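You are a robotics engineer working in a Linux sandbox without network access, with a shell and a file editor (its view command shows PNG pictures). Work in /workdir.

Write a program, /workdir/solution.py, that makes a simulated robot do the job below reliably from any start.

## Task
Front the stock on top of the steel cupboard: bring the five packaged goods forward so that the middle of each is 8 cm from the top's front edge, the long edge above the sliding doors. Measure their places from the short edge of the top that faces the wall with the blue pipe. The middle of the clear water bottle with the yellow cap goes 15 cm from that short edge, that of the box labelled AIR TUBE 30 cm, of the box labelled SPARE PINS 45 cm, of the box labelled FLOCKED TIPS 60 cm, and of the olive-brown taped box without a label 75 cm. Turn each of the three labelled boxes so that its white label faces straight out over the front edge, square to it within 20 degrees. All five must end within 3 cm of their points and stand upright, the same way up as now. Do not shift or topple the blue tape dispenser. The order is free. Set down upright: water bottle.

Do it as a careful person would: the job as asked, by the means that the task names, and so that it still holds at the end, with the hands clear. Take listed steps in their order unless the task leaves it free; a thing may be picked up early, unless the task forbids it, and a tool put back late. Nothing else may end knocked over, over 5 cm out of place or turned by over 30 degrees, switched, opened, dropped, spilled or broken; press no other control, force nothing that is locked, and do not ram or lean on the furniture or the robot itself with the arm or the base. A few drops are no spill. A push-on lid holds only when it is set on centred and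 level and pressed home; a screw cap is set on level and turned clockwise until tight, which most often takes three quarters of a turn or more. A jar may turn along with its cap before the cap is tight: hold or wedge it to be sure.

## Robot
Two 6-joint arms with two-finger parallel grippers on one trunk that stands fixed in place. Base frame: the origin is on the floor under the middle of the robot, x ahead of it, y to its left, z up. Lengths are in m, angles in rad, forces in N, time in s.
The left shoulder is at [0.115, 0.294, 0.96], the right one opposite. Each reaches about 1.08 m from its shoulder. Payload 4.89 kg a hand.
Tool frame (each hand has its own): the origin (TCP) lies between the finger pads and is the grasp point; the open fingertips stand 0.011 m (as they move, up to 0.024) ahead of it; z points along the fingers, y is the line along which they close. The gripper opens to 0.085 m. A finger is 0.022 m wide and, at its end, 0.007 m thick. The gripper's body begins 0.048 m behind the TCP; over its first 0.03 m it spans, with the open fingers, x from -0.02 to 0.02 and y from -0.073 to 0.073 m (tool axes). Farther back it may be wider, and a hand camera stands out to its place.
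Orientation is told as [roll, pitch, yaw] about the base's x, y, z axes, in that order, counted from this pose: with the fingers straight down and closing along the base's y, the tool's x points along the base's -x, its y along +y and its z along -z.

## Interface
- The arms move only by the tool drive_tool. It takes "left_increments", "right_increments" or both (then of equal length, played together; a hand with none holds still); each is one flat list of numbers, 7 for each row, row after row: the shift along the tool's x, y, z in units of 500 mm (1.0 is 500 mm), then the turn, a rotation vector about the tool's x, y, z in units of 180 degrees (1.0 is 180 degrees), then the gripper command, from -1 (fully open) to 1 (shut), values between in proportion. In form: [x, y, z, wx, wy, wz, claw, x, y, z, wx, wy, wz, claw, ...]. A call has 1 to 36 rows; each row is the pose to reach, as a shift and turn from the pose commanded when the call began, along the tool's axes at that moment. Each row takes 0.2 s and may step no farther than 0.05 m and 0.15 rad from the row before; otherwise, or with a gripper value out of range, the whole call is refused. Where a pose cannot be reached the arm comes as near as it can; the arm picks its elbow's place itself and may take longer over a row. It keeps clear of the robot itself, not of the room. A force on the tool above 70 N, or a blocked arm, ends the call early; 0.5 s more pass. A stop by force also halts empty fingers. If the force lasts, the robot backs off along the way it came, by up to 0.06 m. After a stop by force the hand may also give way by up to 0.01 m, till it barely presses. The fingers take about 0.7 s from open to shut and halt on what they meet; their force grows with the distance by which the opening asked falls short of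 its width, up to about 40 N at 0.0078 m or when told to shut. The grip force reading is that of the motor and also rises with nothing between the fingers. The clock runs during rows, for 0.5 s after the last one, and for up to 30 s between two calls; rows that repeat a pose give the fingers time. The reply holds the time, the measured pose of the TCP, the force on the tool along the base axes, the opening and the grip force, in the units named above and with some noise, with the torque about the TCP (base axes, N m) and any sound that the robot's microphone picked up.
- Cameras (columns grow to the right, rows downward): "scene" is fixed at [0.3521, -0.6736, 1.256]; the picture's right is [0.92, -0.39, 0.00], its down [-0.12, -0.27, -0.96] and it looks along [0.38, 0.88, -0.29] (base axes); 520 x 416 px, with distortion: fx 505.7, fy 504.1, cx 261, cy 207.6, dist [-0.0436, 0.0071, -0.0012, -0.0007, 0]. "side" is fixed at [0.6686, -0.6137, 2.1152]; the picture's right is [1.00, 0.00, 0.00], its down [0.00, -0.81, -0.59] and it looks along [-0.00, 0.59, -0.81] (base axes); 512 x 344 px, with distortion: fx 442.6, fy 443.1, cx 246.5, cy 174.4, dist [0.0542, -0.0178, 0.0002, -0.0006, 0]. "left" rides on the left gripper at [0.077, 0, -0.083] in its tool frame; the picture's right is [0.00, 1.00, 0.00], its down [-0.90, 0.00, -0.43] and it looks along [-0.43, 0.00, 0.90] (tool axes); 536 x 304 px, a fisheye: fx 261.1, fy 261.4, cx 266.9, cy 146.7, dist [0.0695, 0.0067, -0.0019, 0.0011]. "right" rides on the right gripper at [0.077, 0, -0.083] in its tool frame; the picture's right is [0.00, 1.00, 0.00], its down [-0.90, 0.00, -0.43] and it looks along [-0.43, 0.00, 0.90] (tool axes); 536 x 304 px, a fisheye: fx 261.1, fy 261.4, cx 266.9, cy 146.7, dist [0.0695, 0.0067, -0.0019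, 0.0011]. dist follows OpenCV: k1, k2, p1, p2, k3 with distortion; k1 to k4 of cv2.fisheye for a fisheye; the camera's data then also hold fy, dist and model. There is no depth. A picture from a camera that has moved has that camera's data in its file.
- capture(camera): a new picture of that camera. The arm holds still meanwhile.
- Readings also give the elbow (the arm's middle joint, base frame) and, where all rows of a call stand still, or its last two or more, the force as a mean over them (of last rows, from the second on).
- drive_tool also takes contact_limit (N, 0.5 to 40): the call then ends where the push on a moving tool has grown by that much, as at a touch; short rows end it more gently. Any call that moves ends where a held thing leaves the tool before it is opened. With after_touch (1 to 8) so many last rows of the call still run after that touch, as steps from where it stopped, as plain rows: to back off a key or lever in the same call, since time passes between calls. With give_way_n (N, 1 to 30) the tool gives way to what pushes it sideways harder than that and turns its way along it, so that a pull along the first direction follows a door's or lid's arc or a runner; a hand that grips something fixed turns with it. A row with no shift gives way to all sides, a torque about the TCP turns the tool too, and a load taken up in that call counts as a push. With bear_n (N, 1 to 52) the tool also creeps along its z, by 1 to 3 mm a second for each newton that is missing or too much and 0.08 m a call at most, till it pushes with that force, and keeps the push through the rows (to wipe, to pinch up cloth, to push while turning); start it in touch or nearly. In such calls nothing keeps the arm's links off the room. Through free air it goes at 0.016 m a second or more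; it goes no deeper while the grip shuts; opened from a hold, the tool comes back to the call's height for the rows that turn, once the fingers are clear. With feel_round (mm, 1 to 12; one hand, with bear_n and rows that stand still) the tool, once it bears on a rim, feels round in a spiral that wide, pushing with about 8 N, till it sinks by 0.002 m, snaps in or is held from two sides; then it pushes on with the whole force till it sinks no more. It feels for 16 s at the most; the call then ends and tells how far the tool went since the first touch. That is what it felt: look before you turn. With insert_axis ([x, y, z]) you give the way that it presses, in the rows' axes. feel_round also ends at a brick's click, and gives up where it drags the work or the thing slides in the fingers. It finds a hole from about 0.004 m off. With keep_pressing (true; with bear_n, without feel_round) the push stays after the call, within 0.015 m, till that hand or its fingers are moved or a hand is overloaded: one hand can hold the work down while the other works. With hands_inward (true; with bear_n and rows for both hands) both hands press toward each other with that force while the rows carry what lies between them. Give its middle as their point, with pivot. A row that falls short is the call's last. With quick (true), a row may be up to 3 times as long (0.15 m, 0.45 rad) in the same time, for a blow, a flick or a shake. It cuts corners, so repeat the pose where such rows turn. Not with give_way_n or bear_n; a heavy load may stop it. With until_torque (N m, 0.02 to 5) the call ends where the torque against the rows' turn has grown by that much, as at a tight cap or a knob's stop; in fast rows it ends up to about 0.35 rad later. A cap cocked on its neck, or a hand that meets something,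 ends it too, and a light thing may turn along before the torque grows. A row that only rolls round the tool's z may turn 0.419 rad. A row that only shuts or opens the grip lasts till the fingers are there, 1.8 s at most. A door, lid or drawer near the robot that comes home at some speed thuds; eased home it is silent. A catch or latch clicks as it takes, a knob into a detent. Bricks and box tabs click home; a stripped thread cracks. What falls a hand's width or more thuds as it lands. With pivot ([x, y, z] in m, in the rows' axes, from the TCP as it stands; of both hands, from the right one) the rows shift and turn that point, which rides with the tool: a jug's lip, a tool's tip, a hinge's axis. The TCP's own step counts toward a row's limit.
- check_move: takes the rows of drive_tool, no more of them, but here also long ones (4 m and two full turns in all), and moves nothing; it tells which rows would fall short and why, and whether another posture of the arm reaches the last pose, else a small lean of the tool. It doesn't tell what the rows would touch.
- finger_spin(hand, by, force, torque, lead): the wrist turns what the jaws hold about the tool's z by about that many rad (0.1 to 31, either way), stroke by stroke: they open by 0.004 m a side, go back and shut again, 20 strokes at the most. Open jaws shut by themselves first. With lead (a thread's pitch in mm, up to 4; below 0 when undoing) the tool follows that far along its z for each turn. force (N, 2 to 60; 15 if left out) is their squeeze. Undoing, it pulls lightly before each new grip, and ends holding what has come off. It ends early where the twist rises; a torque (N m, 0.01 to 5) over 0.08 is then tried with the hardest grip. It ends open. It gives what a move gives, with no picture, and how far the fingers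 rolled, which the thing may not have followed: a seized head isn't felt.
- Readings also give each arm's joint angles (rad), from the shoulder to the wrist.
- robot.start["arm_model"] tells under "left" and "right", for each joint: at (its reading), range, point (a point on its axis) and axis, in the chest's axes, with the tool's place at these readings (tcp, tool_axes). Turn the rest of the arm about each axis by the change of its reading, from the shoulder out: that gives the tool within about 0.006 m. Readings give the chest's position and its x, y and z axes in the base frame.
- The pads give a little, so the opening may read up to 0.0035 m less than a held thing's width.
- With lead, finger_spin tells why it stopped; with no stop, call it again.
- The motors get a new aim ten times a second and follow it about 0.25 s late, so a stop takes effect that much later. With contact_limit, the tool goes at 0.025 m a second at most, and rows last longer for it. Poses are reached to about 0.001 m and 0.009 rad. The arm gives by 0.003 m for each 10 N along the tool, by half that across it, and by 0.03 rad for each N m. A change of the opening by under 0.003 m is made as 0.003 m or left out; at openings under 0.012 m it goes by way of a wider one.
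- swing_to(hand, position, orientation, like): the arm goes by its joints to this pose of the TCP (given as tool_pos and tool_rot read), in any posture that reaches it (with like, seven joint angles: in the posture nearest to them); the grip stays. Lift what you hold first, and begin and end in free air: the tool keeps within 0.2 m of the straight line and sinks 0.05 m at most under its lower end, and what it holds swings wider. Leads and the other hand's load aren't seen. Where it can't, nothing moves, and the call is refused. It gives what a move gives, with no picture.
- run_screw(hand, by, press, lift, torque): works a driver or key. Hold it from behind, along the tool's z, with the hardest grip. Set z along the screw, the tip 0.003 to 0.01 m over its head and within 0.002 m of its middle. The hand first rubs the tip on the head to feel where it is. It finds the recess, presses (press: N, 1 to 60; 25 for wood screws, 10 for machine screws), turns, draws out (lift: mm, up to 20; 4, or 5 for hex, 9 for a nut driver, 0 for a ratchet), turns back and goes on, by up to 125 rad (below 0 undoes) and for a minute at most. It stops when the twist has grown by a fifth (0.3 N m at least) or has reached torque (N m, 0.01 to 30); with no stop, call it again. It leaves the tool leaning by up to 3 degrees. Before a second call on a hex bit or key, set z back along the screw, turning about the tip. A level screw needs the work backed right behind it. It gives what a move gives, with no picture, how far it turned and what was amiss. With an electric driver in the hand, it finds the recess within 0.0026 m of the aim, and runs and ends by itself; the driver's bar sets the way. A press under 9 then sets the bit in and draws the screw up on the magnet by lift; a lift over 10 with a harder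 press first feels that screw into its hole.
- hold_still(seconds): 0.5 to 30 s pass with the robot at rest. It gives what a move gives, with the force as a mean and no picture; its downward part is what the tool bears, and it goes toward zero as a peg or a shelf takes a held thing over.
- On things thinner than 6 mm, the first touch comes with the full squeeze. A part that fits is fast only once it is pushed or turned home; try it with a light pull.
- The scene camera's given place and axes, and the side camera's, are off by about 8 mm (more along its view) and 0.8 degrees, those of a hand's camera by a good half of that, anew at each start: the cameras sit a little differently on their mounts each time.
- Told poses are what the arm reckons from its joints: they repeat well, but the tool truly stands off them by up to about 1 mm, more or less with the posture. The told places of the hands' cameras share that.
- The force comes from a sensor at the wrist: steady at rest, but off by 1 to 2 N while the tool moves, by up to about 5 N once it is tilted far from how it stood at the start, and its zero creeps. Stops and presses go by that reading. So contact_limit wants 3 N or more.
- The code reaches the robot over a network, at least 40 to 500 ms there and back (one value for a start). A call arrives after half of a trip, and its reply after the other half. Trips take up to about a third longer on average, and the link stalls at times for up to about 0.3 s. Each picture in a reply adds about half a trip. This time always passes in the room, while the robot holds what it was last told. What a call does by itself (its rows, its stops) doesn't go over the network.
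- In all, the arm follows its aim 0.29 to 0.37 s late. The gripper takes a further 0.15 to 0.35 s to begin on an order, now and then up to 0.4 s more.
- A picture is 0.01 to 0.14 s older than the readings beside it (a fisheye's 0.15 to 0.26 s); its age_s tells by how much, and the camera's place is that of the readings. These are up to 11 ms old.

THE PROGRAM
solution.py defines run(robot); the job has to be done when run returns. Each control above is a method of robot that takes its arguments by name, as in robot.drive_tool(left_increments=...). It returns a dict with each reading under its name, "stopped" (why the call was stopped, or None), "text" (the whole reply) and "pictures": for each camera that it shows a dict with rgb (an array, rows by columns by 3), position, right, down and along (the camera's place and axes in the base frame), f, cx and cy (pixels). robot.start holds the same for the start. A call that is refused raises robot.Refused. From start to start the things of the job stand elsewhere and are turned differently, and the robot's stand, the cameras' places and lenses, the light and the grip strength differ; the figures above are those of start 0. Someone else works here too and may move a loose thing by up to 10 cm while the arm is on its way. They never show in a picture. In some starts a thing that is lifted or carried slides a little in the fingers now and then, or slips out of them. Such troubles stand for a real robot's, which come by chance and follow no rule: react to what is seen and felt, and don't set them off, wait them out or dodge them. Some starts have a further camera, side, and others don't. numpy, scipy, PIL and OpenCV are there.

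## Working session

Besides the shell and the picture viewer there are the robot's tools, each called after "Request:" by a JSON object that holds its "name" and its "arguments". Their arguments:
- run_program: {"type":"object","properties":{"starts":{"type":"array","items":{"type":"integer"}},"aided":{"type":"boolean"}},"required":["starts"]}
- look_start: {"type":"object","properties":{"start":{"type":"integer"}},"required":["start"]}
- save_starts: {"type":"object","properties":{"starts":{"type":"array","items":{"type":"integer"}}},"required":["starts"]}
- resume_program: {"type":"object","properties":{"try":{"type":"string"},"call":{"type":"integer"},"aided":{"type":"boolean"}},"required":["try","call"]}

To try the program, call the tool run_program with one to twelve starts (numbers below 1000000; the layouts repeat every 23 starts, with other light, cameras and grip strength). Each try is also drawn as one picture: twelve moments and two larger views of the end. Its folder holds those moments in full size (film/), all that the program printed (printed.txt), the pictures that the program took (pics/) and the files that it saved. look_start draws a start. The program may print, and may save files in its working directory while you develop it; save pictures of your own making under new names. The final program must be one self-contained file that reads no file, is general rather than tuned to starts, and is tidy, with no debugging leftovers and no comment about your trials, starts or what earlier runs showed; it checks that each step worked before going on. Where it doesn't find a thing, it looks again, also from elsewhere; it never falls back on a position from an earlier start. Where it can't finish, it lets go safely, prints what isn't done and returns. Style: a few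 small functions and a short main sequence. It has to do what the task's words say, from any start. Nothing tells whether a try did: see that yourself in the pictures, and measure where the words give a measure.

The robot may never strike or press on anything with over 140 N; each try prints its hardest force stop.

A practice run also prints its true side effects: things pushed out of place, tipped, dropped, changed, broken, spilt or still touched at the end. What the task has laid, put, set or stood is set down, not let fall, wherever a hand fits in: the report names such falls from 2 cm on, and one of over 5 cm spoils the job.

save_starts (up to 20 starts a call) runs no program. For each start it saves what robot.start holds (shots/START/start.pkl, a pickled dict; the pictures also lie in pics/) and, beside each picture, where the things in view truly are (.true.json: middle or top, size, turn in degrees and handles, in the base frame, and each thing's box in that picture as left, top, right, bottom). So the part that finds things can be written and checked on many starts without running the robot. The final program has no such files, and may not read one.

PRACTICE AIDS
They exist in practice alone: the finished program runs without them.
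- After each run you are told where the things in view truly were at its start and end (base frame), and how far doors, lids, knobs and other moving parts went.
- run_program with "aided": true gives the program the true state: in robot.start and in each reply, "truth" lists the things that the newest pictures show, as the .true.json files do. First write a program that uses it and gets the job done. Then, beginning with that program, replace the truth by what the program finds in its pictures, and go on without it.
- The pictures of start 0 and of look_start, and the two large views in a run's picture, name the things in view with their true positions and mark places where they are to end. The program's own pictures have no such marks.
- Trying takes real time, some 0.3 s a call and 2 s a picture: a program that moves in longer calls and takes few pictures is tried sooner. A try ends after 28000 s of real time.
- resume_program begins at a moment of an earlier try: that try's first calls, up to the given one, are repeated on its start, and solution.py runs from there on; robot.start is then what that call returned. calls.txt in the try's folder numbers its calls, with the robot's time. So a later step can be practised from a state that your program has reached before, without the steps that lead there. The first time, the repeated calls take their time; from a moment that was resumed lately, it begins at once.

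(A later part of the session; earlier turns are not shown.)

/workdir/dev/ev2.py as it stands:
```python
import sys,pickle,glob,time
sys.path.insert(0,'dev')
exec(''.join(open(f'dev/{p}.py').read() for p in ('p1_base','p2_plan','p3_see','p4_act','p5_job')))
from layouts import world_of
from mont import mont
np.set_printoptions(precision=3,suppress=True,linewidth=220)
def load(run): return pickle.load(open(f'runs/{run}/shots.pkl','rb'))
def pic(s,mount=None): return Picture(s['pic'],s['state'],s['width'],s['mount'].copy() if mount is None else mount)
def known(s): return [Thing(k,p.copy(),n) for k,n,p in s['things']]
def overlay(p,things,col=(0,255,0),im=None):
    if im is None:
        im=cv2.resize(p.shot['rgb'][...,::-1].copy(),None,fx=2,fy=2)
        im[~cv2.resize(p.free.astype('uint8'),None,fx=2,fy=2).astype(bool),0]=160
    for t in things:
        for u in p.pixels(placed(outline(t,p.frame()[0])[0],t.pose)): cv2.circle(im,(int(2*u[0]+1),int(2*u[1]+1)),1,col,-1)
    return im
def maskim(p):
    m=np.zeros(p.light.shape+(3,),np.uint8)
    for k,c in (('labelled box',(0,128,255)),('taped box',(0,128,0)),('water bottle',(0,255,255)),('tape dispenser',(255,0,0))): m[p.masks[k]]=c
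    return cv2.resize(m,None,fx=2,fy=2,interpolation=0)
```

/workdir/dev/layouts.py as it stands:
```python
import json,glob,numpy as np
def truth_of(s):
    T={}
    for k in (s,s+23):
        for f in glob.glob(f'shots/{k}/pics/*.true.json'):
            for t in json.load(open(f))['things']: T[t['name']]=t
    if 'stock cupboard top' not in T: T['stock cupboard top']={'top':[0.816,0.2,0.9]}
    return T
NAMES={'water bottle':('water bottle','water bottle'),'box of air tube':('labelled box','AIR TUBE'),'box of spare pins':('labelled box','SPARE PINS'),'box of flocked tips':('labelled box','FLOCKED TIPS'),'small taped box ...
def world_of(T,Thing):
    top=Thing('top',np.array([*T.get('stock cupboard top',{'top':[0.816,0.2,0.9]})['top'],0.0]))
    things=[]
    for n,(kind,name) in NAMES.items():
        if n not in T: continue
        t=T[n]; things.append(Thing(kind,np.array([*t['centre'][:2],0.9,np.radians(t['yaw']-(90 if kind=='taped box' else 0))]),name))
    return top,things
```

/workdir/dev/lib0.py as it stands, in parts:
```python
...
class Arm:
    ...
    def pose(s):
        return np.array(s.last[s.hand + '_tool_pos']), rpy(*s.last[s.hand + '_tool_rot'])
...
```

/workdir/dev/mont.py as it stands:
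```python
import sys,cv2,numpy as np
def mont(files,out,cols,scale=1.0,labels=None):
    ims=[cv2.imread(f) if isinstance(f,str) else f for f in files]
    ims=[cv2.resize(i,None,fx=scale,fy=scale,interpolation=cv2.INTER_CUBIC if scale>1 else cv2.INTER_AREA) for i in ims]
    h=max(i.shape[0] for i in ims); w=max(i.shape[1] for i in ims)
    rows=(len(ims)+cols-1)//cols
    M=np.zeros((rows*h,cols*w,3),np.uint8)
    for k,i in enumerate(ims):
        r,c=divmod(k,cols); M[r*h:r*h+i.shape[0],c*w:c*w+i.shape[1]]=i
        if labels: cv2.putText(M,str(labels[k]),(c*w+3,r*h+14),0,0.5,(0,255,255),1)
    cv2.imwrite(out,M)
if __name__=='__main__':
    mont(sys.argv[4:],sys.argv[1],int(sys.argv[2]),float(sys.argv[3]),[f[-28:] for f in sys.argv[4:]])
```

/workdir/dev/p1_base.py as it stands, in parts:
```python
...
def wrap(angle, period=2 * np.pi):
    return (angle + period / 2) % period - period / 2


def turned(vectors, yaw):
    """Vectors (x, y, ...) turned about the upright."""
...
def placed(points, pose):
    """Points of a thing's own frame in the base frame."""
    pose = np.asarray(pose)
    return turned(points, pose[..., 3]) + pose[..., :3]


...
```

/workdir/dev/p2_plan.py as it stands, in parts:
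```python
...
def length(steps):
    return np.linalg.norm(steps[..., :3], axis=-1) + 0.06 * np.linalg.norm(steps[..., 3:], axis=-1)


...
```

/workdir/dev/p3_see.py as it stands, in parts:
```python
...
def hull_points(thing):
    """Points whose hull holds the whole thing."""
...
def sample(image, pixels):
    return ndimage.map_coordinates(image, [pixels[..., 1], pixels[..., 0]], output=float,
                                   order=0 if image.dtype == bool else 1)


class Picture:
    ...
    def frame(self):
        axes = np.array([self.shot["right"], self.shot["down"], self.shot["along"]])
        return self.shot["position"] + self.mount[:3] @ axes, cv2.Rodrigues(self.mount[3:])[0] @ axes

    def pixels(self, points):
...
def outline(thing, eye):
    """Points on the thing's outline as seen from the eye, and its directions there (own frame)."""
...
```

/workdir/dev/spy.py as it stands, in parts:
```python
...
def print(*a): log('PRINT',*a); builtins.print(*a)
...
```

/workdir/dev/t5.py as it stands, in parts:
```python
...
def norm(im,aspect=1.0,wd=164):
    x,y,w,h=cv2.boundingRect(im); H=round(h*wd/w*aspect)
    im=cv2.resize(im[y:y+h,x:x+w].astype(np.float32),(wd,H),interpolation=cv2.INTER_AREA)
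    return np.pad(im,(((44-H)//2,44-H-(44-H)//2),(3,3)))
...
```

```bash
cd /workdir; for s in 1 2 3 5 6 8; do echo == $s; grep -h "SURVEY" runs/010_start$s/log.txt | awk '{printf "%s ",$3}'; echo; grep -h "MOVE\|PRINT\|^real" runs/010_start$s/log.txt | cut -c1-210; done; grep -h -A14 "MOVE.*AIR" runs/010_start6/log.txt | cut -c1-220 | head -44
```

```text
== 1
11 9 9 9 9 9 2 2 
MOVE #25 left water bottle 0.085 [ 0.627  0.367  1.104 -0.093 -0.     0.   ] [[0.627, 0.367, 0.92, -0.0], [0.67, 0.454, 0.92, -0.0]] cpu 3
MOVE #57 left SPARE PINS 0.085 [ 0.806  0.158  0.936 -0.957 -0.     0.   ] [[0.806, 0.158, 0.92, -0.957], [0.67, 0.154, 0.92, -1.571]] cpu 8
MOVE #90 left AIR TUBE 0.085 [0.828 0.407 0.936 0.956 0.    0.   ] [[0.828, 0.407, 0.92, -2.185], [0.67, 0.304, 0.92, -1.571]] cpu 14
MOVE #123 left taped box 0.0 [ 1.007  0.121  0.976 -0.309 -0.167 -0.524] [[1.0, 0.12, 0.9, -1.569], [0.965, 0.124, 0.9, -1.569], [0.86, 0.154, 0.9, -1.569]] cpu 22
MOVE #155 left taped box 0.085 [ 0.868  0.151  0.926 -1.56  -0.     0.   ] [[0.868, 0.151, 0.92, -1.56], [0.67, -0.146, 0.92, -1.571]] cpu 28
MOVE #189 right FLOCKED TIPS 0.0 [ 0.997 -0.071  0.984  1.857  0.192 -0.515] [[0.994, -0.072, 0.9, -2.092], [0.965, 0.019, 0.9, -2.092], [0.93, 0.054, 0.9, -2.092], [0.83, 0.094, 0.9, -2.092]] cpu 35
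MOVE #206 left FLOCKED TIPS 0.085 [0.836 0.092 0.936 0.95  0.    0.   ] [[0.836, 0.092, 0.92, -2.191], [0.755, 0.019, 0.92, -1.571], [0.67, 0.004, 0.92, -1.571]] cpu 36
PRINT Done: all five goods are fronted.
real 785.1576976776123 calls 225 pics 79
== 2
11 3 2 3 5 5 4 
MOVE #25 left water bottle 0.085 [0.761 0.424 1.104 0.006 0.    0.   ] [[0.761, 0.424, 0.92, 0.01], [0.619, 0.501, 0.92, 0.01]] cpu 3
MOVE #44 left FLOCKED TIPS 0.085 [0.804 0.036 0.936 1.05  0.    0.   ] [[0.804, 0.036, 0.92, -2.092], [0.623, 0.051, 0.92, -1.561]] cpu 5
MOVE #61 left SPARE PINS 0.085 [ 0.805  0.291  0.936 -0.937 -0.     0.   ] [[0.805, 0.291, 0.92, -0.937], [0.622, 0.201, 0.92, -1.561]] cpu 6
MOVE #80 left AIR TUBE 0.085 [0.894 0.482 0.936 0.925 0.    0.   ] [[0.894, 0.482, 0.92, -2.217], [0.62, 0.351, 0.92, -1.561]] cpu 8
MOVE #103 left taped box 0.0 [ 0.933  0.156  0.976  0.202  0.06  -0.294] [[0.92, 0.156, 0.9, -1.563], [0.842, 0.173, 0.9, -1.563]] cpu 11
MOVE #124 left taped box 0.085 [ 0.852  0.171  0.926  1.62   0.    -0.   ] [[0.852, 0.171, 0.92, -1.522], [0.71, -0.108, 0.92, -1.522], [0.625, -0.099, 0.92, -1.561]] cpu 14
PRINT Done: all five goods are fronted.
real 509.7592580318451 calls 146 pics 50
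== 3
11 4 4 3 3 7 2 3 
MOVE #25 left SPARE PINS 0.085 [ 0.77   0.209  0.936 -0.964 -0.     0.   ] [[0.77, 0.209, 0.92, -0.964], [0.622, 0.198, 0.92, -1.571]] cpu 3
MOVE #46 left AIR TUBE 0.085 [0.755 0.455 0.936 0.951 0.    0.   ] [[0.755, 0.455, 0.92, -2.19], [0.622, 0.348, 0.92, -1.571]] cpu 6
MOVE #68 left water bottle 0.085 [ 0.873  0.519  1.104  0.121  0.036 -0.298] [[0.873, 0.519, 0.92, -0.0], [0.622, 0.498, 0.92, -0.0]] cpu 8
MOVE #87 left taped box 0.0 [ 0.949  0.204  0.976  0.261  0.142 -0.531] [[0.942, 0.205, 0.9, -1.569], [0.872, 0.228, 0.9, -1.569]] cpu 11
MOVE #104 left taped box 0.085 [ 0.877  0.243  0.929 -1.568 -0.25  -0.001] [[0.877, 0.225, 0.92, -1.568], [0.602, -0.007, 0.92, -1.571], [0.61, -0.09, 0.92, -1.571]] cpu 12
MOVE #133 left FLOCKED TIPS 0.0 [ 0.744 -0.073  0.985  0.367 -0.272 -0.127] [[0.733, -0.074, 0.9, -2.095], [0.752, 0.078, 0.9, -2.095]] cpu 17
MOVE #149 left FLOCKED TIPS 0.085 [0.75  0.073 0.936 1.012 0.    0.   ] [[0.75, 0.073, 0.92, -2.13], [0.622, 0.048, 0.92, -1.571]] cpu 18
PRINT Done: all five goods are fronted.
real 608.8786461353302 calls 169 pics 56
== 5
11 6 3 3 3 3 4 
MOVE #25 right FLOCKED TIPS 0.085 [ 0.722 -0.08   0.936  1.05   0.     0.   ] [[0.722, -0.08, 0.92, -2.091], [0.624, 0.049, 0.92, -1.561]] cpu 3
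MOVE #52 left SPARE PINS 0.085 [ 0.796  0.296  0.936 -0.959 -0.     0.   ] [[0.796, 0.296, 0.92, -0.959], [0.622, 0.199, 0.92, -1.561]] cpu 7
MOVE #71 left water bottle 0.085 [ 0.814  0.596  1.104  0.23   0.068 -0.292] [[0.814, 0.596, 0.92, 0.01], [0.619, 0.499, 0.92, 0.01]] cpu 8
MOVE #90 left AIR TUBE 0.085 [0.905 0.452 0.936 0.963 0.    0.   ] [[0.905, 0.452, 0.92, -2.179], [0.621, 0.349, 0.92, -1.561]] cpu 10
MOVE #109 left taped box 0.0 [ 0.945  0.312  0.976  0.379  0.203 -0.511] [[0.938, 0.313, 0.9, -1.565], [0.871, 0.261, 0.9, -1.565]] cpu 12
MOVE #126 left taped box 0.085 [ 0.875  0.263  0.926  1.67   0.    -0.   ] [[0.875, 0.263, 0.92, -1.472], [0.778, 0.1, 0.92, -1.561], [0.71, -0.11, 0.92, -1.561], [0.625, -0.101, 0.92, -1.561]] cpu 14
PRINT Done: all five goods are fronted.
real 596.9143044948578 calls 149 pics 50
== 6
11 4 4 3 4 4 4 6 
MOVE #25 left AIR TUBE 0.085 [0.621 0.279 0.936 0.961 0.    0.   ] [[0.621, 0.279, 0.92, -2.181], [0.62, 0.399, 0.92, -1.561]] cpu 3
PRINT Looking again: the AIR TUBE has moved.
MOVE #38 left AIR TUBE 0.085 [0.657 0.241 0.936 1.015 0.    0.   ] [[0.657, 0.241, 0.92, -2.127], [0.62, 0.399, 0.92, -1.561]] cpu 5
MOVE #59 left water bottle 0.085 [ 0.817  0.465  1.104  0.059  0.018 -0.299] [[0.817, 0.465, 0.92, 0.01], [0.619, 0.549, 0.92, 0.01]] cpu 7
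MOVE #78 left SPARE PINS 0.085 [ 0.841  0.277  0.936 -0.961 -0.     0.   ] [[0.841, 0.277, 0.92, -0.961], [0.622, 0.249, 0.92, -1.561]] cpu 9
MOVE #99 right FLOCKED TIPS 0.085 [ 0.854 -0.041  0.939 -2.093  0.217 -0.125] [[0.854, -0.041, 0.92, -2.093], [0.623, 0.099, 0.92, -1.561]] cpu 11
MOVE #121 left taped box 0.0 [ 0.962  0.174  0.976  0.232  0.127 -0.535] [[0.955, 0.174, 0.9, -1.577], [0.917, 0.187, 0.9, -1.577], [0.872, 0.221, 0.9, -1.577]] cpu 14
MOVE #142 left taped box 0.085 [ 0.875  0.219  0.926  1.606  0.    -0.   ] [[0.875, 0.219, 0.92, -1.536], [0.744, -0.025, 0.92, -1.536], [0.625, -0.051, 0.92, -1.561]] cpu 16
PRINT Done: all five goods are fronted.
real 636.9034814834595 calls 169 pics 59
== 8
11 3 3 2 2 2 2 
MOVE #25 left water bottle 0.085 [ 0.784  0.4    1.104 -0.028 -0.     0.   ] [[0.784, 0.4, 0.92, -0.0], [0.67, 0.5, 0.92, -0.0]] cpu 3
MOVE #44 left FLOCKED TIPS 0.085 [ 0.841  0.08   0.939  1.05   0.217 -0.124] [[0.841, 0.08, 0.92, -2.092], [0.67, 0.05, 0.92, -1.571]] cpu 5
MOVE #63 left SPARE PINS 0.085 [ 0.883  0.22   0.936 -0.939 -0.     0.   ] [[0.883, 0.22, 0.92, -0.939], [0.67, 0.2, 0.92, -1.571]] cpu 6
MOVE #80 left AIR TUBE 0.085 [ 0.952  0.535  0.939  0.944  0.203 -0.147] [[0.952, 0.535, 0.92, -2.197], [0.895, 0.52, 0.92, -1.571], [0.67, 0.35, 0.92, -1.571]] cpu 8
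MOVE #98 left taped box 0.0 [ 1.004  0.186  0.976  0.256  0.139 -0.532] [[0.997, 0.187, 0.9, -1.571], [0.86, 0.2, 0.9, -1.571]] cpu 9
MOVE #113 left taped box 0.085 [ 0.873  0.198  0.926  1.641  0.    -0.   ] [[0.873, 0.198, 0.92, -1.501], [0.79, -0.04, 0.92, -1.501], [0.72, -0.11, 0.92, -1.501], [0.67, -0.1, 0.92, -1.571]] cpu 10
PRINT Done: all five goods are fronted.
real 493.91263484954834 calls 132 pics 42
MOVE #25 left AIR TUBE 0.085 [0.621 0.279 0.936 0.961 0.    0.   ] [[0.621, 0.279, 0.92, -2.181], [0.62, 0.399, 0.92, -1.561]] cpu 3
  glance AIR TUB -0.7,-1.5,0
   truth: box of air tube [0.622, 0.28, 0.93] -125.0 -> [0.658, 0.242, 0.93] -122.0 tilt 0
PRINT Looking again: the AIR TUBE has moved.
SURVEY #38 4 pics water b 2.1,-2.8,0 | tape di 4.6,-8.1,-1 | taped b 0.6,-0.7,1 | AIR TUB -1.3,-1.4,0 | SPARE P 0.1,-2.5,-1 | FLOCKED -0.4,-2.3,-0 read True
MOVE #38 left AIR TUBE 0.085 [0.657 0.241 0.936 1.015 0.    0.   ] [[0.657, 0.241, 0.92, -2.127], [0.62, 0.399, 0.92, -1.561]] cpu 5
  glance AIR TUB -1.1,-1.5,0
  glance AIR TUB -1.5,-1.6,0
  glance AIR TUB -1.2,-1.5,0
   #46 98.9 l 1 claw 0.0608 [0.6565, 0.2404, 0.9363] w 0.0644 12.5 F [0.7, 0.2, 0.6]  
   #47 100.7 l 4 claw 0.0608 [0.6564, 0.2403, 0.9555] w 0.0644 12.9 F [0.9, -0.1, -1.4]  
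   truth: box of air tube [0.657, 0.242, 0.93] -122.0 -> [0.657, 0.242, 0.949] -122.0 tilt 0
   #48 104.3 l 10 claw 0.0608 [0.6193, 0.3992, 0.957] w 0.064 14.8 F [0.6, -1.2, 3.1]  
   truth: box of air tube [0.657, 0.242, 0.949] -122.0 -> [0.62, 0.384, 0.93] -89.0 tilt 0
   #49 105.7 l 13 claw 0.0608 [0.6192, 0.3994, 0.957] w 0.064 14.7 F [1.7, -0.9, 0.5] stopped in row 3 (left hand): the force on the tool changed by as much as was asked; the commanded pose now lies on the row's line, as
SURVEY #59 4 pics water b 1.7,-2.4,0 | tape di 4.4,-7.6,-0 | taped b 0.5,-0.4,1 | AIR TUB -0.8,-0.6,-1 | SPARE P 0.1,-2.2,-1 | FLOCKED -0.5,-2.2,-1 read True
MOVE #59 left water bottle 0.085 [ 0.817  0.465  1.104  0.059  0.018 -0.299] [[0.817, 0.465, 0.92, 0.01], [0.619, 0.549, 0.92, 0.01]] cpu 7
  glance water b 1.6,-1.9,0
  glance water b 2.0,-1.9,0
  glance water b 2.6,-1.7,0
```

View /workdir/runs/010_start3/film.png

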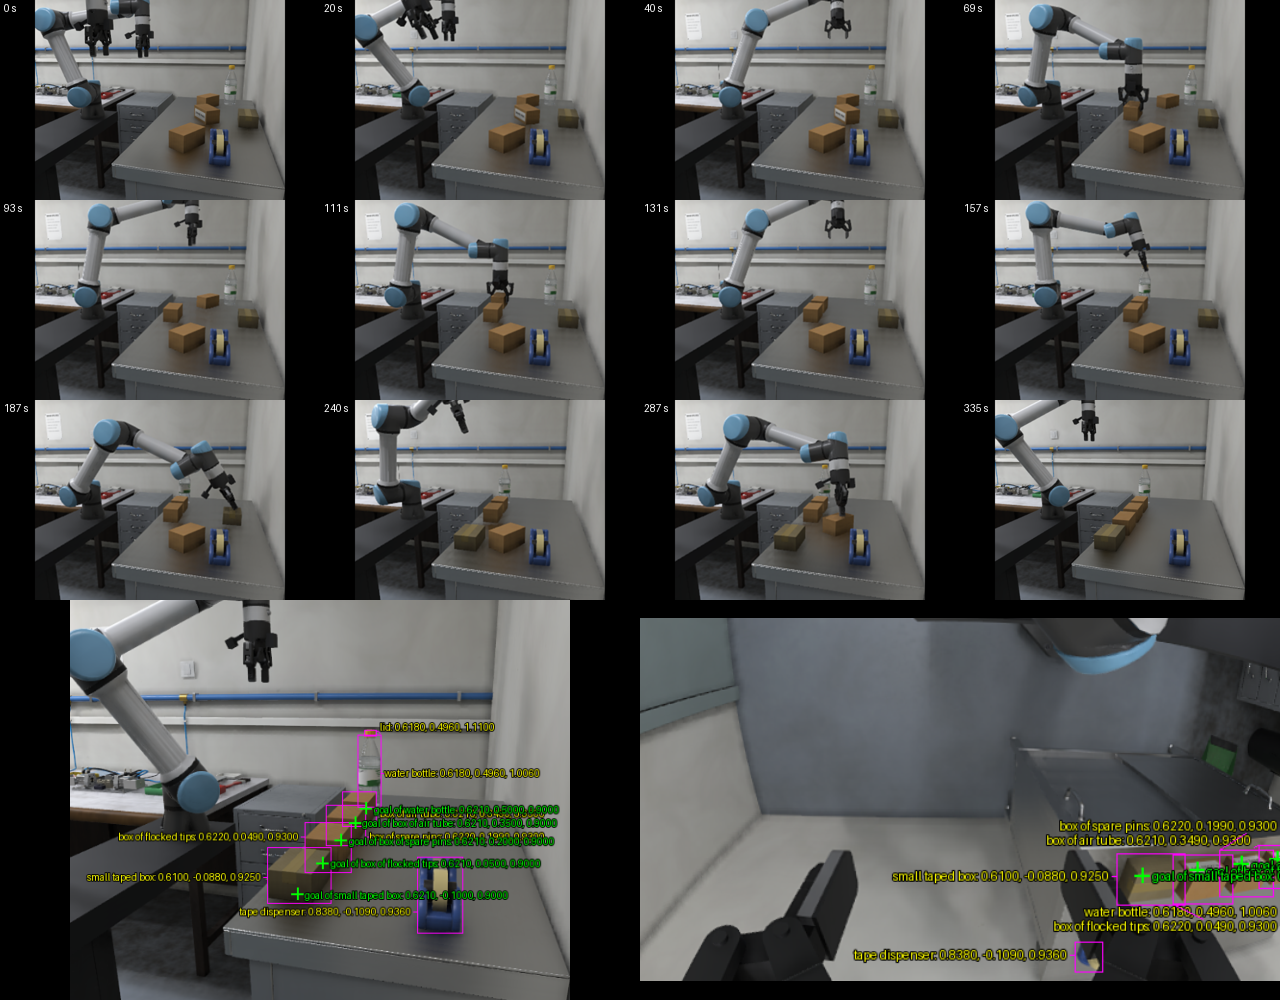

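```bash
cd /workdir; export OMP_NUM_THREADS=1 OPENBLAS_NUM_THREADS=1; cat > dev/t15.py <<'E'
from ev2 import *
ims=[]
for run in sorted(glob.glob('runs/010*')):
    sh=load(run[5:]); tr=[t for t in world_of(sh[-1]['truth'],Thing)[1] if t.kind=='tape dispenser'][0]; E=[]; last=None
    for s in sh:
        d=[t for t in known(s) if t.kind=='tape dispenser']
        if d and (last is None or length(d[0].pose-last)>1e-6):
            last=d[0].pose; E.append([*turned((last-tr.pose)[:2],-tr.pose[3])*1000,np.degrees(wrap(last[3]-tr.pose[3],np.pi))])
    print(run,round(np.degrees(tr.pose[3])),' '.join('(%.0f %.0f %.0f)'%tuple(e) for e in E))
    best=sorted(sh,key=lambda s:np.linalg.norm(s['pic']['position']-tr.pose[:3])+5*(1-sample(pic(s).free,pic(s).pixels(hull_points(tr))).mean()))[:2]
    for s in best:
        p=pic(s); c=p.pixels(tr.pose[:3]+[0,0,0.03]).astype(int); im=cv2.resize(s['pic']['rgb'][...,::-1].copy(),None,fx=3,fy=3,interpolation=cv2.INTER_CUBIC)
        for u in p.pixels(placed(outline(tr,p.frame()[0])[0],tr.pose)): cv2.circle(im,(int(3*u[0]+1),int(3*u[1]+1)),1,(0,255,0),-1)
        im=np.pad(im,((200,200),(200,200),(0,0))); ims.append(im[3*c[1]+20:3*c[1]+380,3*c[0]:3*c[0]+400])
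mont(ims,'dev/m.png',4,1)
E
python dev/t15.py
```

```text
runs/010_start1 -92 (-1 4 -0) (-1 4 -0) (-1 3 -0) (-2 3 -0) (-1 3 -0) (-1 4 -0) (-1 4 -1)
runs/010_start2 -7 (5 1 -0) (6 1 0) (8 -3 2) (6 1 1) (7 -1 -1) (7 -2 -2)
runs/010_start3 -86 (4 2 1) (-5 -25 -22) (-5 -24 -23) (-6 -22 -23) (-6 -22 -24) (-6 -23 -22) (8 3 -0)
runs/010_start5 1 (3 -4 -2) (3 -4 -2) (3 -3 -0) (3 -3 -0) (3 -3 -0) (3 -3 0)
runs/010_start6 10 (3 -5 -0) (3 -9 -1) (3 -8 -0) (4 -9 -1) (3 -9 -0) (4 -5 -2) (2 -9 -0)
runs/010_start8 -111 (0 4 -0) (0 4 -0) (1 4 -0) (-2 4 -0) (-1 5 -0) (-4 4 -1)
```

View /workdir/dev/m.png

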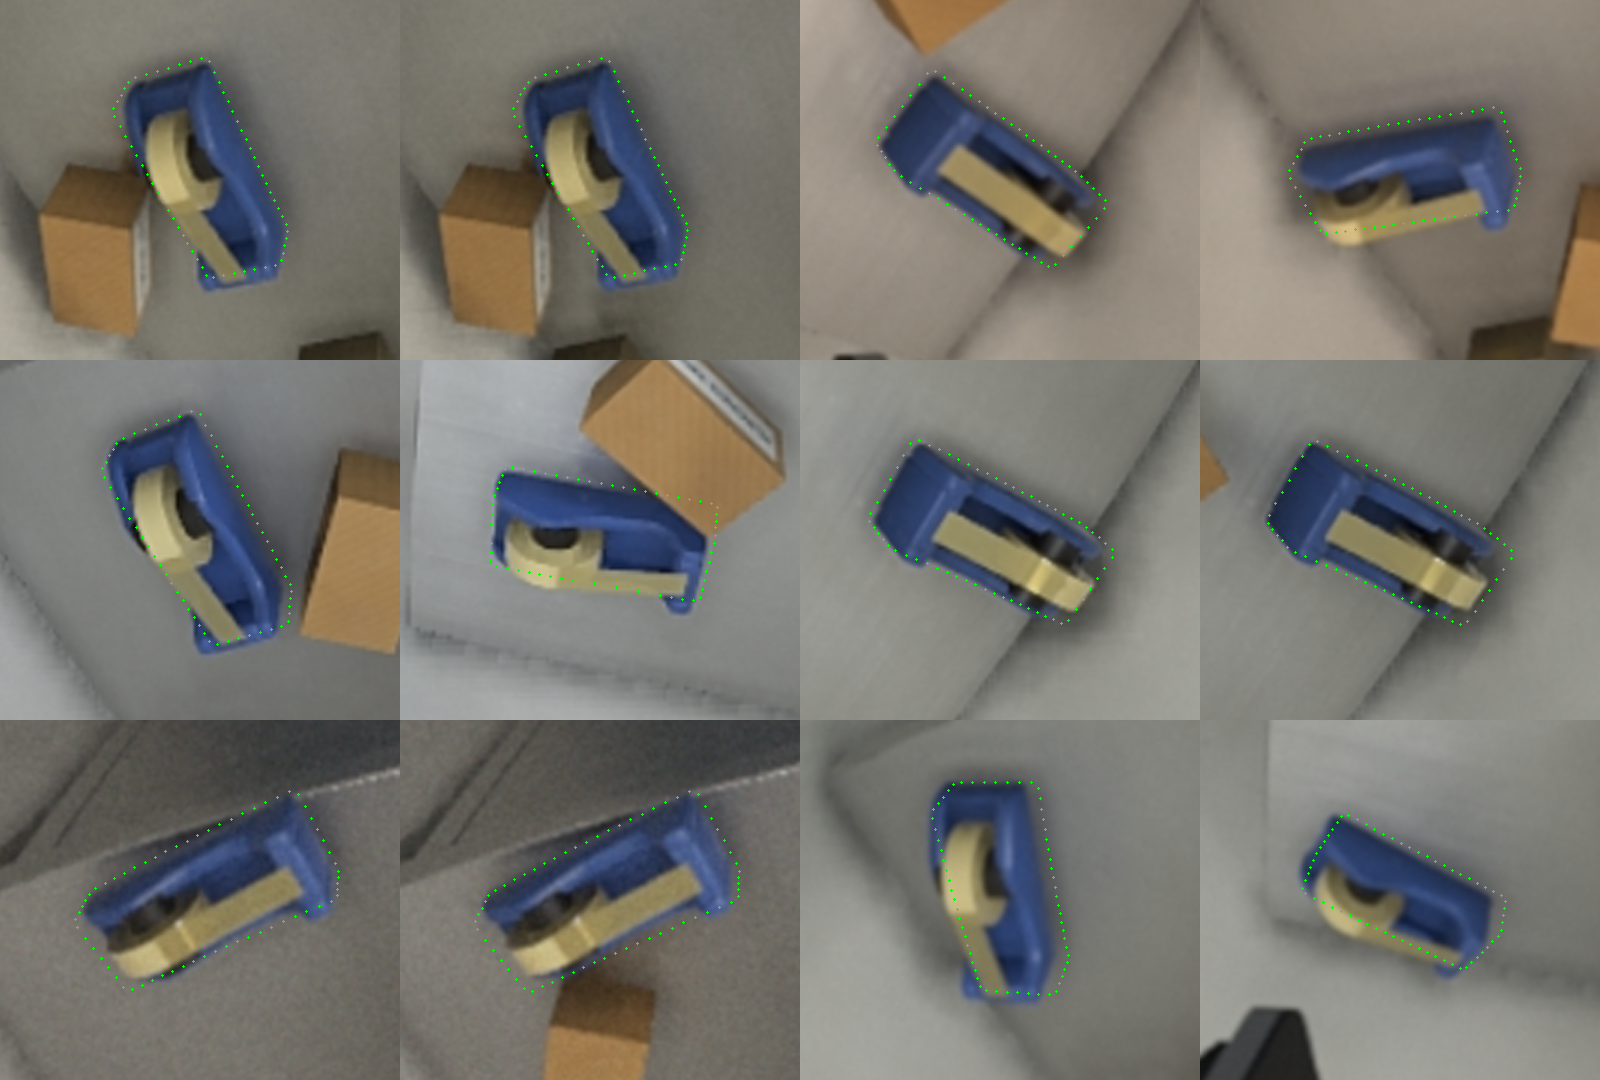

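```bash
cd /workdir; ls; ls dev; wc -l dev/p*.py; cat dev/p1_base.py
```

```text
__pycache__
dev
pics
runs
shots
solution.py
start0
aided_main.py
build.sh
crops.pkl
ev.py
ev2.py
layouts.py
lib0.py
m.png
m2.png
mont.py
o1.txt
old
p1_base.py
p2_plan.py
p3_see.py
p4_act.py
p5_job.py
spy.py
sub.py
summ.py
summ.txt
t1.py
t10.py
t11.py
t12.py
t13.py
t14.py
t15.py
t2.py
t3.py
t4.py
t5.py
t6.py
t7.py
t8.py
t9.py
t_col.py
t_plan.py
t_rand.py
  132 dev/p1_base.py
  296 dev/p2_plan.py
  337 dev/p3_see.py
  101 dev/p4_act.py
  152 dev/p5_job.py
 1018 total
"""Front the stock on top of the steel cupboard.

The hand cameras find the top and the things on it and read the labels. The goods then go
to their places one by one, carried low round the others, with a new look after each move.

A thing's pose is [x, y, z of its foot, yaw of its long axis]; a label lies on its -y side.
A tool state is [x, y, z, yaw, tilt about the base's x, tilt about the base's y].
"""
from contextlib import suppress
from dataclasses import dataclass, field, replace
from itertools import permutations, product

import cv2
import numpy as np
from scipy import ndimage
from scipy.spatial.transform import Rotation

PLACES = {"water bottle": 0.15, "AIR TUBE": 0.30, "SPARE PINS": 0.45, "FLOCKED TIPS": 0.60,
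          "taped box": 0.75}
FROM_FRONT = 0.08
LABELS = {"AIR TUBE": "AIR TUBE 6 MM", "SPARE PINS": "SPARE PINS", "FLOCKED TIPS": "FLOCKED TIPS"}
SIZES = {"water bottle": (0.064, 0.064, 0.216), "labelled box": (0.11, 0.065, 0.06),
         "taped box": (0.11, 0.075, 0.05), "tape dispenser": (0.15, 0.058, 0.072),
         "top": (0.45, 0.90, 0.0), "wall": (0.4, 3.0, 1.5)}
TOP_HEIGHT = 0.90
WALL_GAP = 0.008
BEVEL = 0.004
CAP_WIDTH = 0.032
TEXT_WIDTH = 0.082

LIFT, HIGH_LIFT = 0.02, 0.095   # carrying heights: round the other things, or over them
STAND_OFF = 0.10                # the last, straight part of a hand's way to its hold
LEAST_GAP = 0.004
MOST_MOVES = 24
OPEN, SHUT = 0.085, 0.0
BOX_SQUEEZE, CAP_SQUEEZE = 0.0042, 0.008    # so much less than the width is asked; cartons dent
SIDES = {"left": 1, "right": -1}
DOWN = np.diag([-1.0, 1.0, -1.0])
VIEWS = {   # x, y, z, yaw, tilt
    "left": [(0.52, 0.24, 1.32, 0.0, 0.3), (0.61, 0.42, 1.29, -0.3, 0.3), (0.56, 0.02, 1.28, 0.3, 0.35),
             (0.68, 0.56, 1.27, -1.3, 0.3), (0.42, 0.34, 1.26, 0.0, 0.45), (0.66, 0.16, 1.26, 1.3, 0.15)],
    "right": [(0.50, 0.11, 1.28, 0.0, 0.33), (0.59, -0.08, 1.30, 0.3, 0.3), (0.68, -0.26, 1.29, 1.3, 0.35),
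              (0.42, 0.02, 1.26, 0.0, 0.45), (0.62, -0.05, 1.25, -1.2, 0.1)]}


class Trouble(Exception):
    """A step did not work; the job goes on from a new look."""


# ---------------------------------------------------------------- things and tool states

@dataclass(eq=False)
class Thing:
    kind: str
    pose: np.ndarray
    name: str = ""
    reading: np.ndarray = field(default_factory=lambda: np.zeros(len(LABELS)))
    facing: float = 0.0     # how much speaks for the label being on the -y side
    failed_holds: list = field(default_factory=list)

    @property
    def size(self):
        return np.array(SIZES[self.kind])

    def at(self, pose):
        return replace(self, pose=np.array(pose, float))


def wrap(angle, period=2 * np.pi):
    return (angle + period / 2) % period - period / 2


def turned(vectors, yaw):
    """Vectors (x, y, ...) turned about the upright."""
    v = np.asarray(vectors, float)
    x = np.cos(yaw) * v[..., 0] - np.sin(yaw) * v[..., 1]
    y = np.sin(yaw) * v[..., 0] + np.cos(yaw) * v[..., 1]
    return np.concatenate([np.stack([x, y], -1),
                           np.broadcast_to(v[..., 2:], x.shape + (v.shape[-1] - 2,))], -1)


def placed(points, pose):
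    """Points of a thing's own frame in the base frame."""
    pose = np.asarray(pose)
    return turned(points, pose[..., 3]) + pose[..., :3]


def on_top(top, from_front, from_left, turn=0.0):
    """A pose on the top. The wall with the blue pipe is to the left of who faces the doors."""
    local = [from_front - top.size[0] / 2, top.size[1] / 2 - from_left, 0.0]
    return np.append(placed(local, top.pose), top.pose[3] + turn)


def goal_of(top, thing):
    """The thing's place, turned as the task asks and else as little as will make it square."""
    goal = on_top(top, FROM_FRONT, PLACES[thing.name], -np.pi / 2)
    turn = goal[3] - thing.pose[3]
    goal[3] = thing.pose[3] + {"labelled box": wrap(turn), "taped box": wrap(turn, np.pi),
                               "water bottle": 0.0}[thing.kind]
    return goal


def tool_axes(states):
    states = np.atleast_2d(states)
    tilt = Rotation.from_rotvec(np.c_[states[:, 4:], np.zeros(len(states))])
    return (tilt * Rotation.from_euler("z", states[:, 3:4])).as_matrix() @ DOWN


def tool_state(position, yaw, tilt, heading=None):
    """The fingers lean by `tilt` toward `heading`, else about the line along which they close."""
    heading = yaw if heading is None else heading
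    return np.array([*position, wrap(yaw), tilt * np.sin(heading), -tilt * np.cos(heading)])


def backed(states, distance):
    """States drawn back along the fingers."""
    shift = np.pad(tool_axes(states)[:, :, 2], ((0, 0), (0, 3)))
    return states - distance * shift.reshape(np.shape(states))


def carried(hold, thing, poses):
    """The tool states that keep this hold on the thing while it takes these poses."""
    poses = np.atleast_2d(poses)
    turn = poses[:, 3] - thing.pose[3]
    return np.c_[poses[:, :3] + turned(hold[:3] - thing.pose[:3], turn), hold[3] + turn,
                 turned(hold[4:], turn)]


def carried_back(hold, thing, state):
    """Where the held thing stands when it is set down from this tool state."""
    turn = wrap(state[3] - hold[3])
    return np.r_[state[:2] + turned((thing.pose - hold[:4])[:2], turn), thing.pose[2], thing.pose[3] + turn]
```

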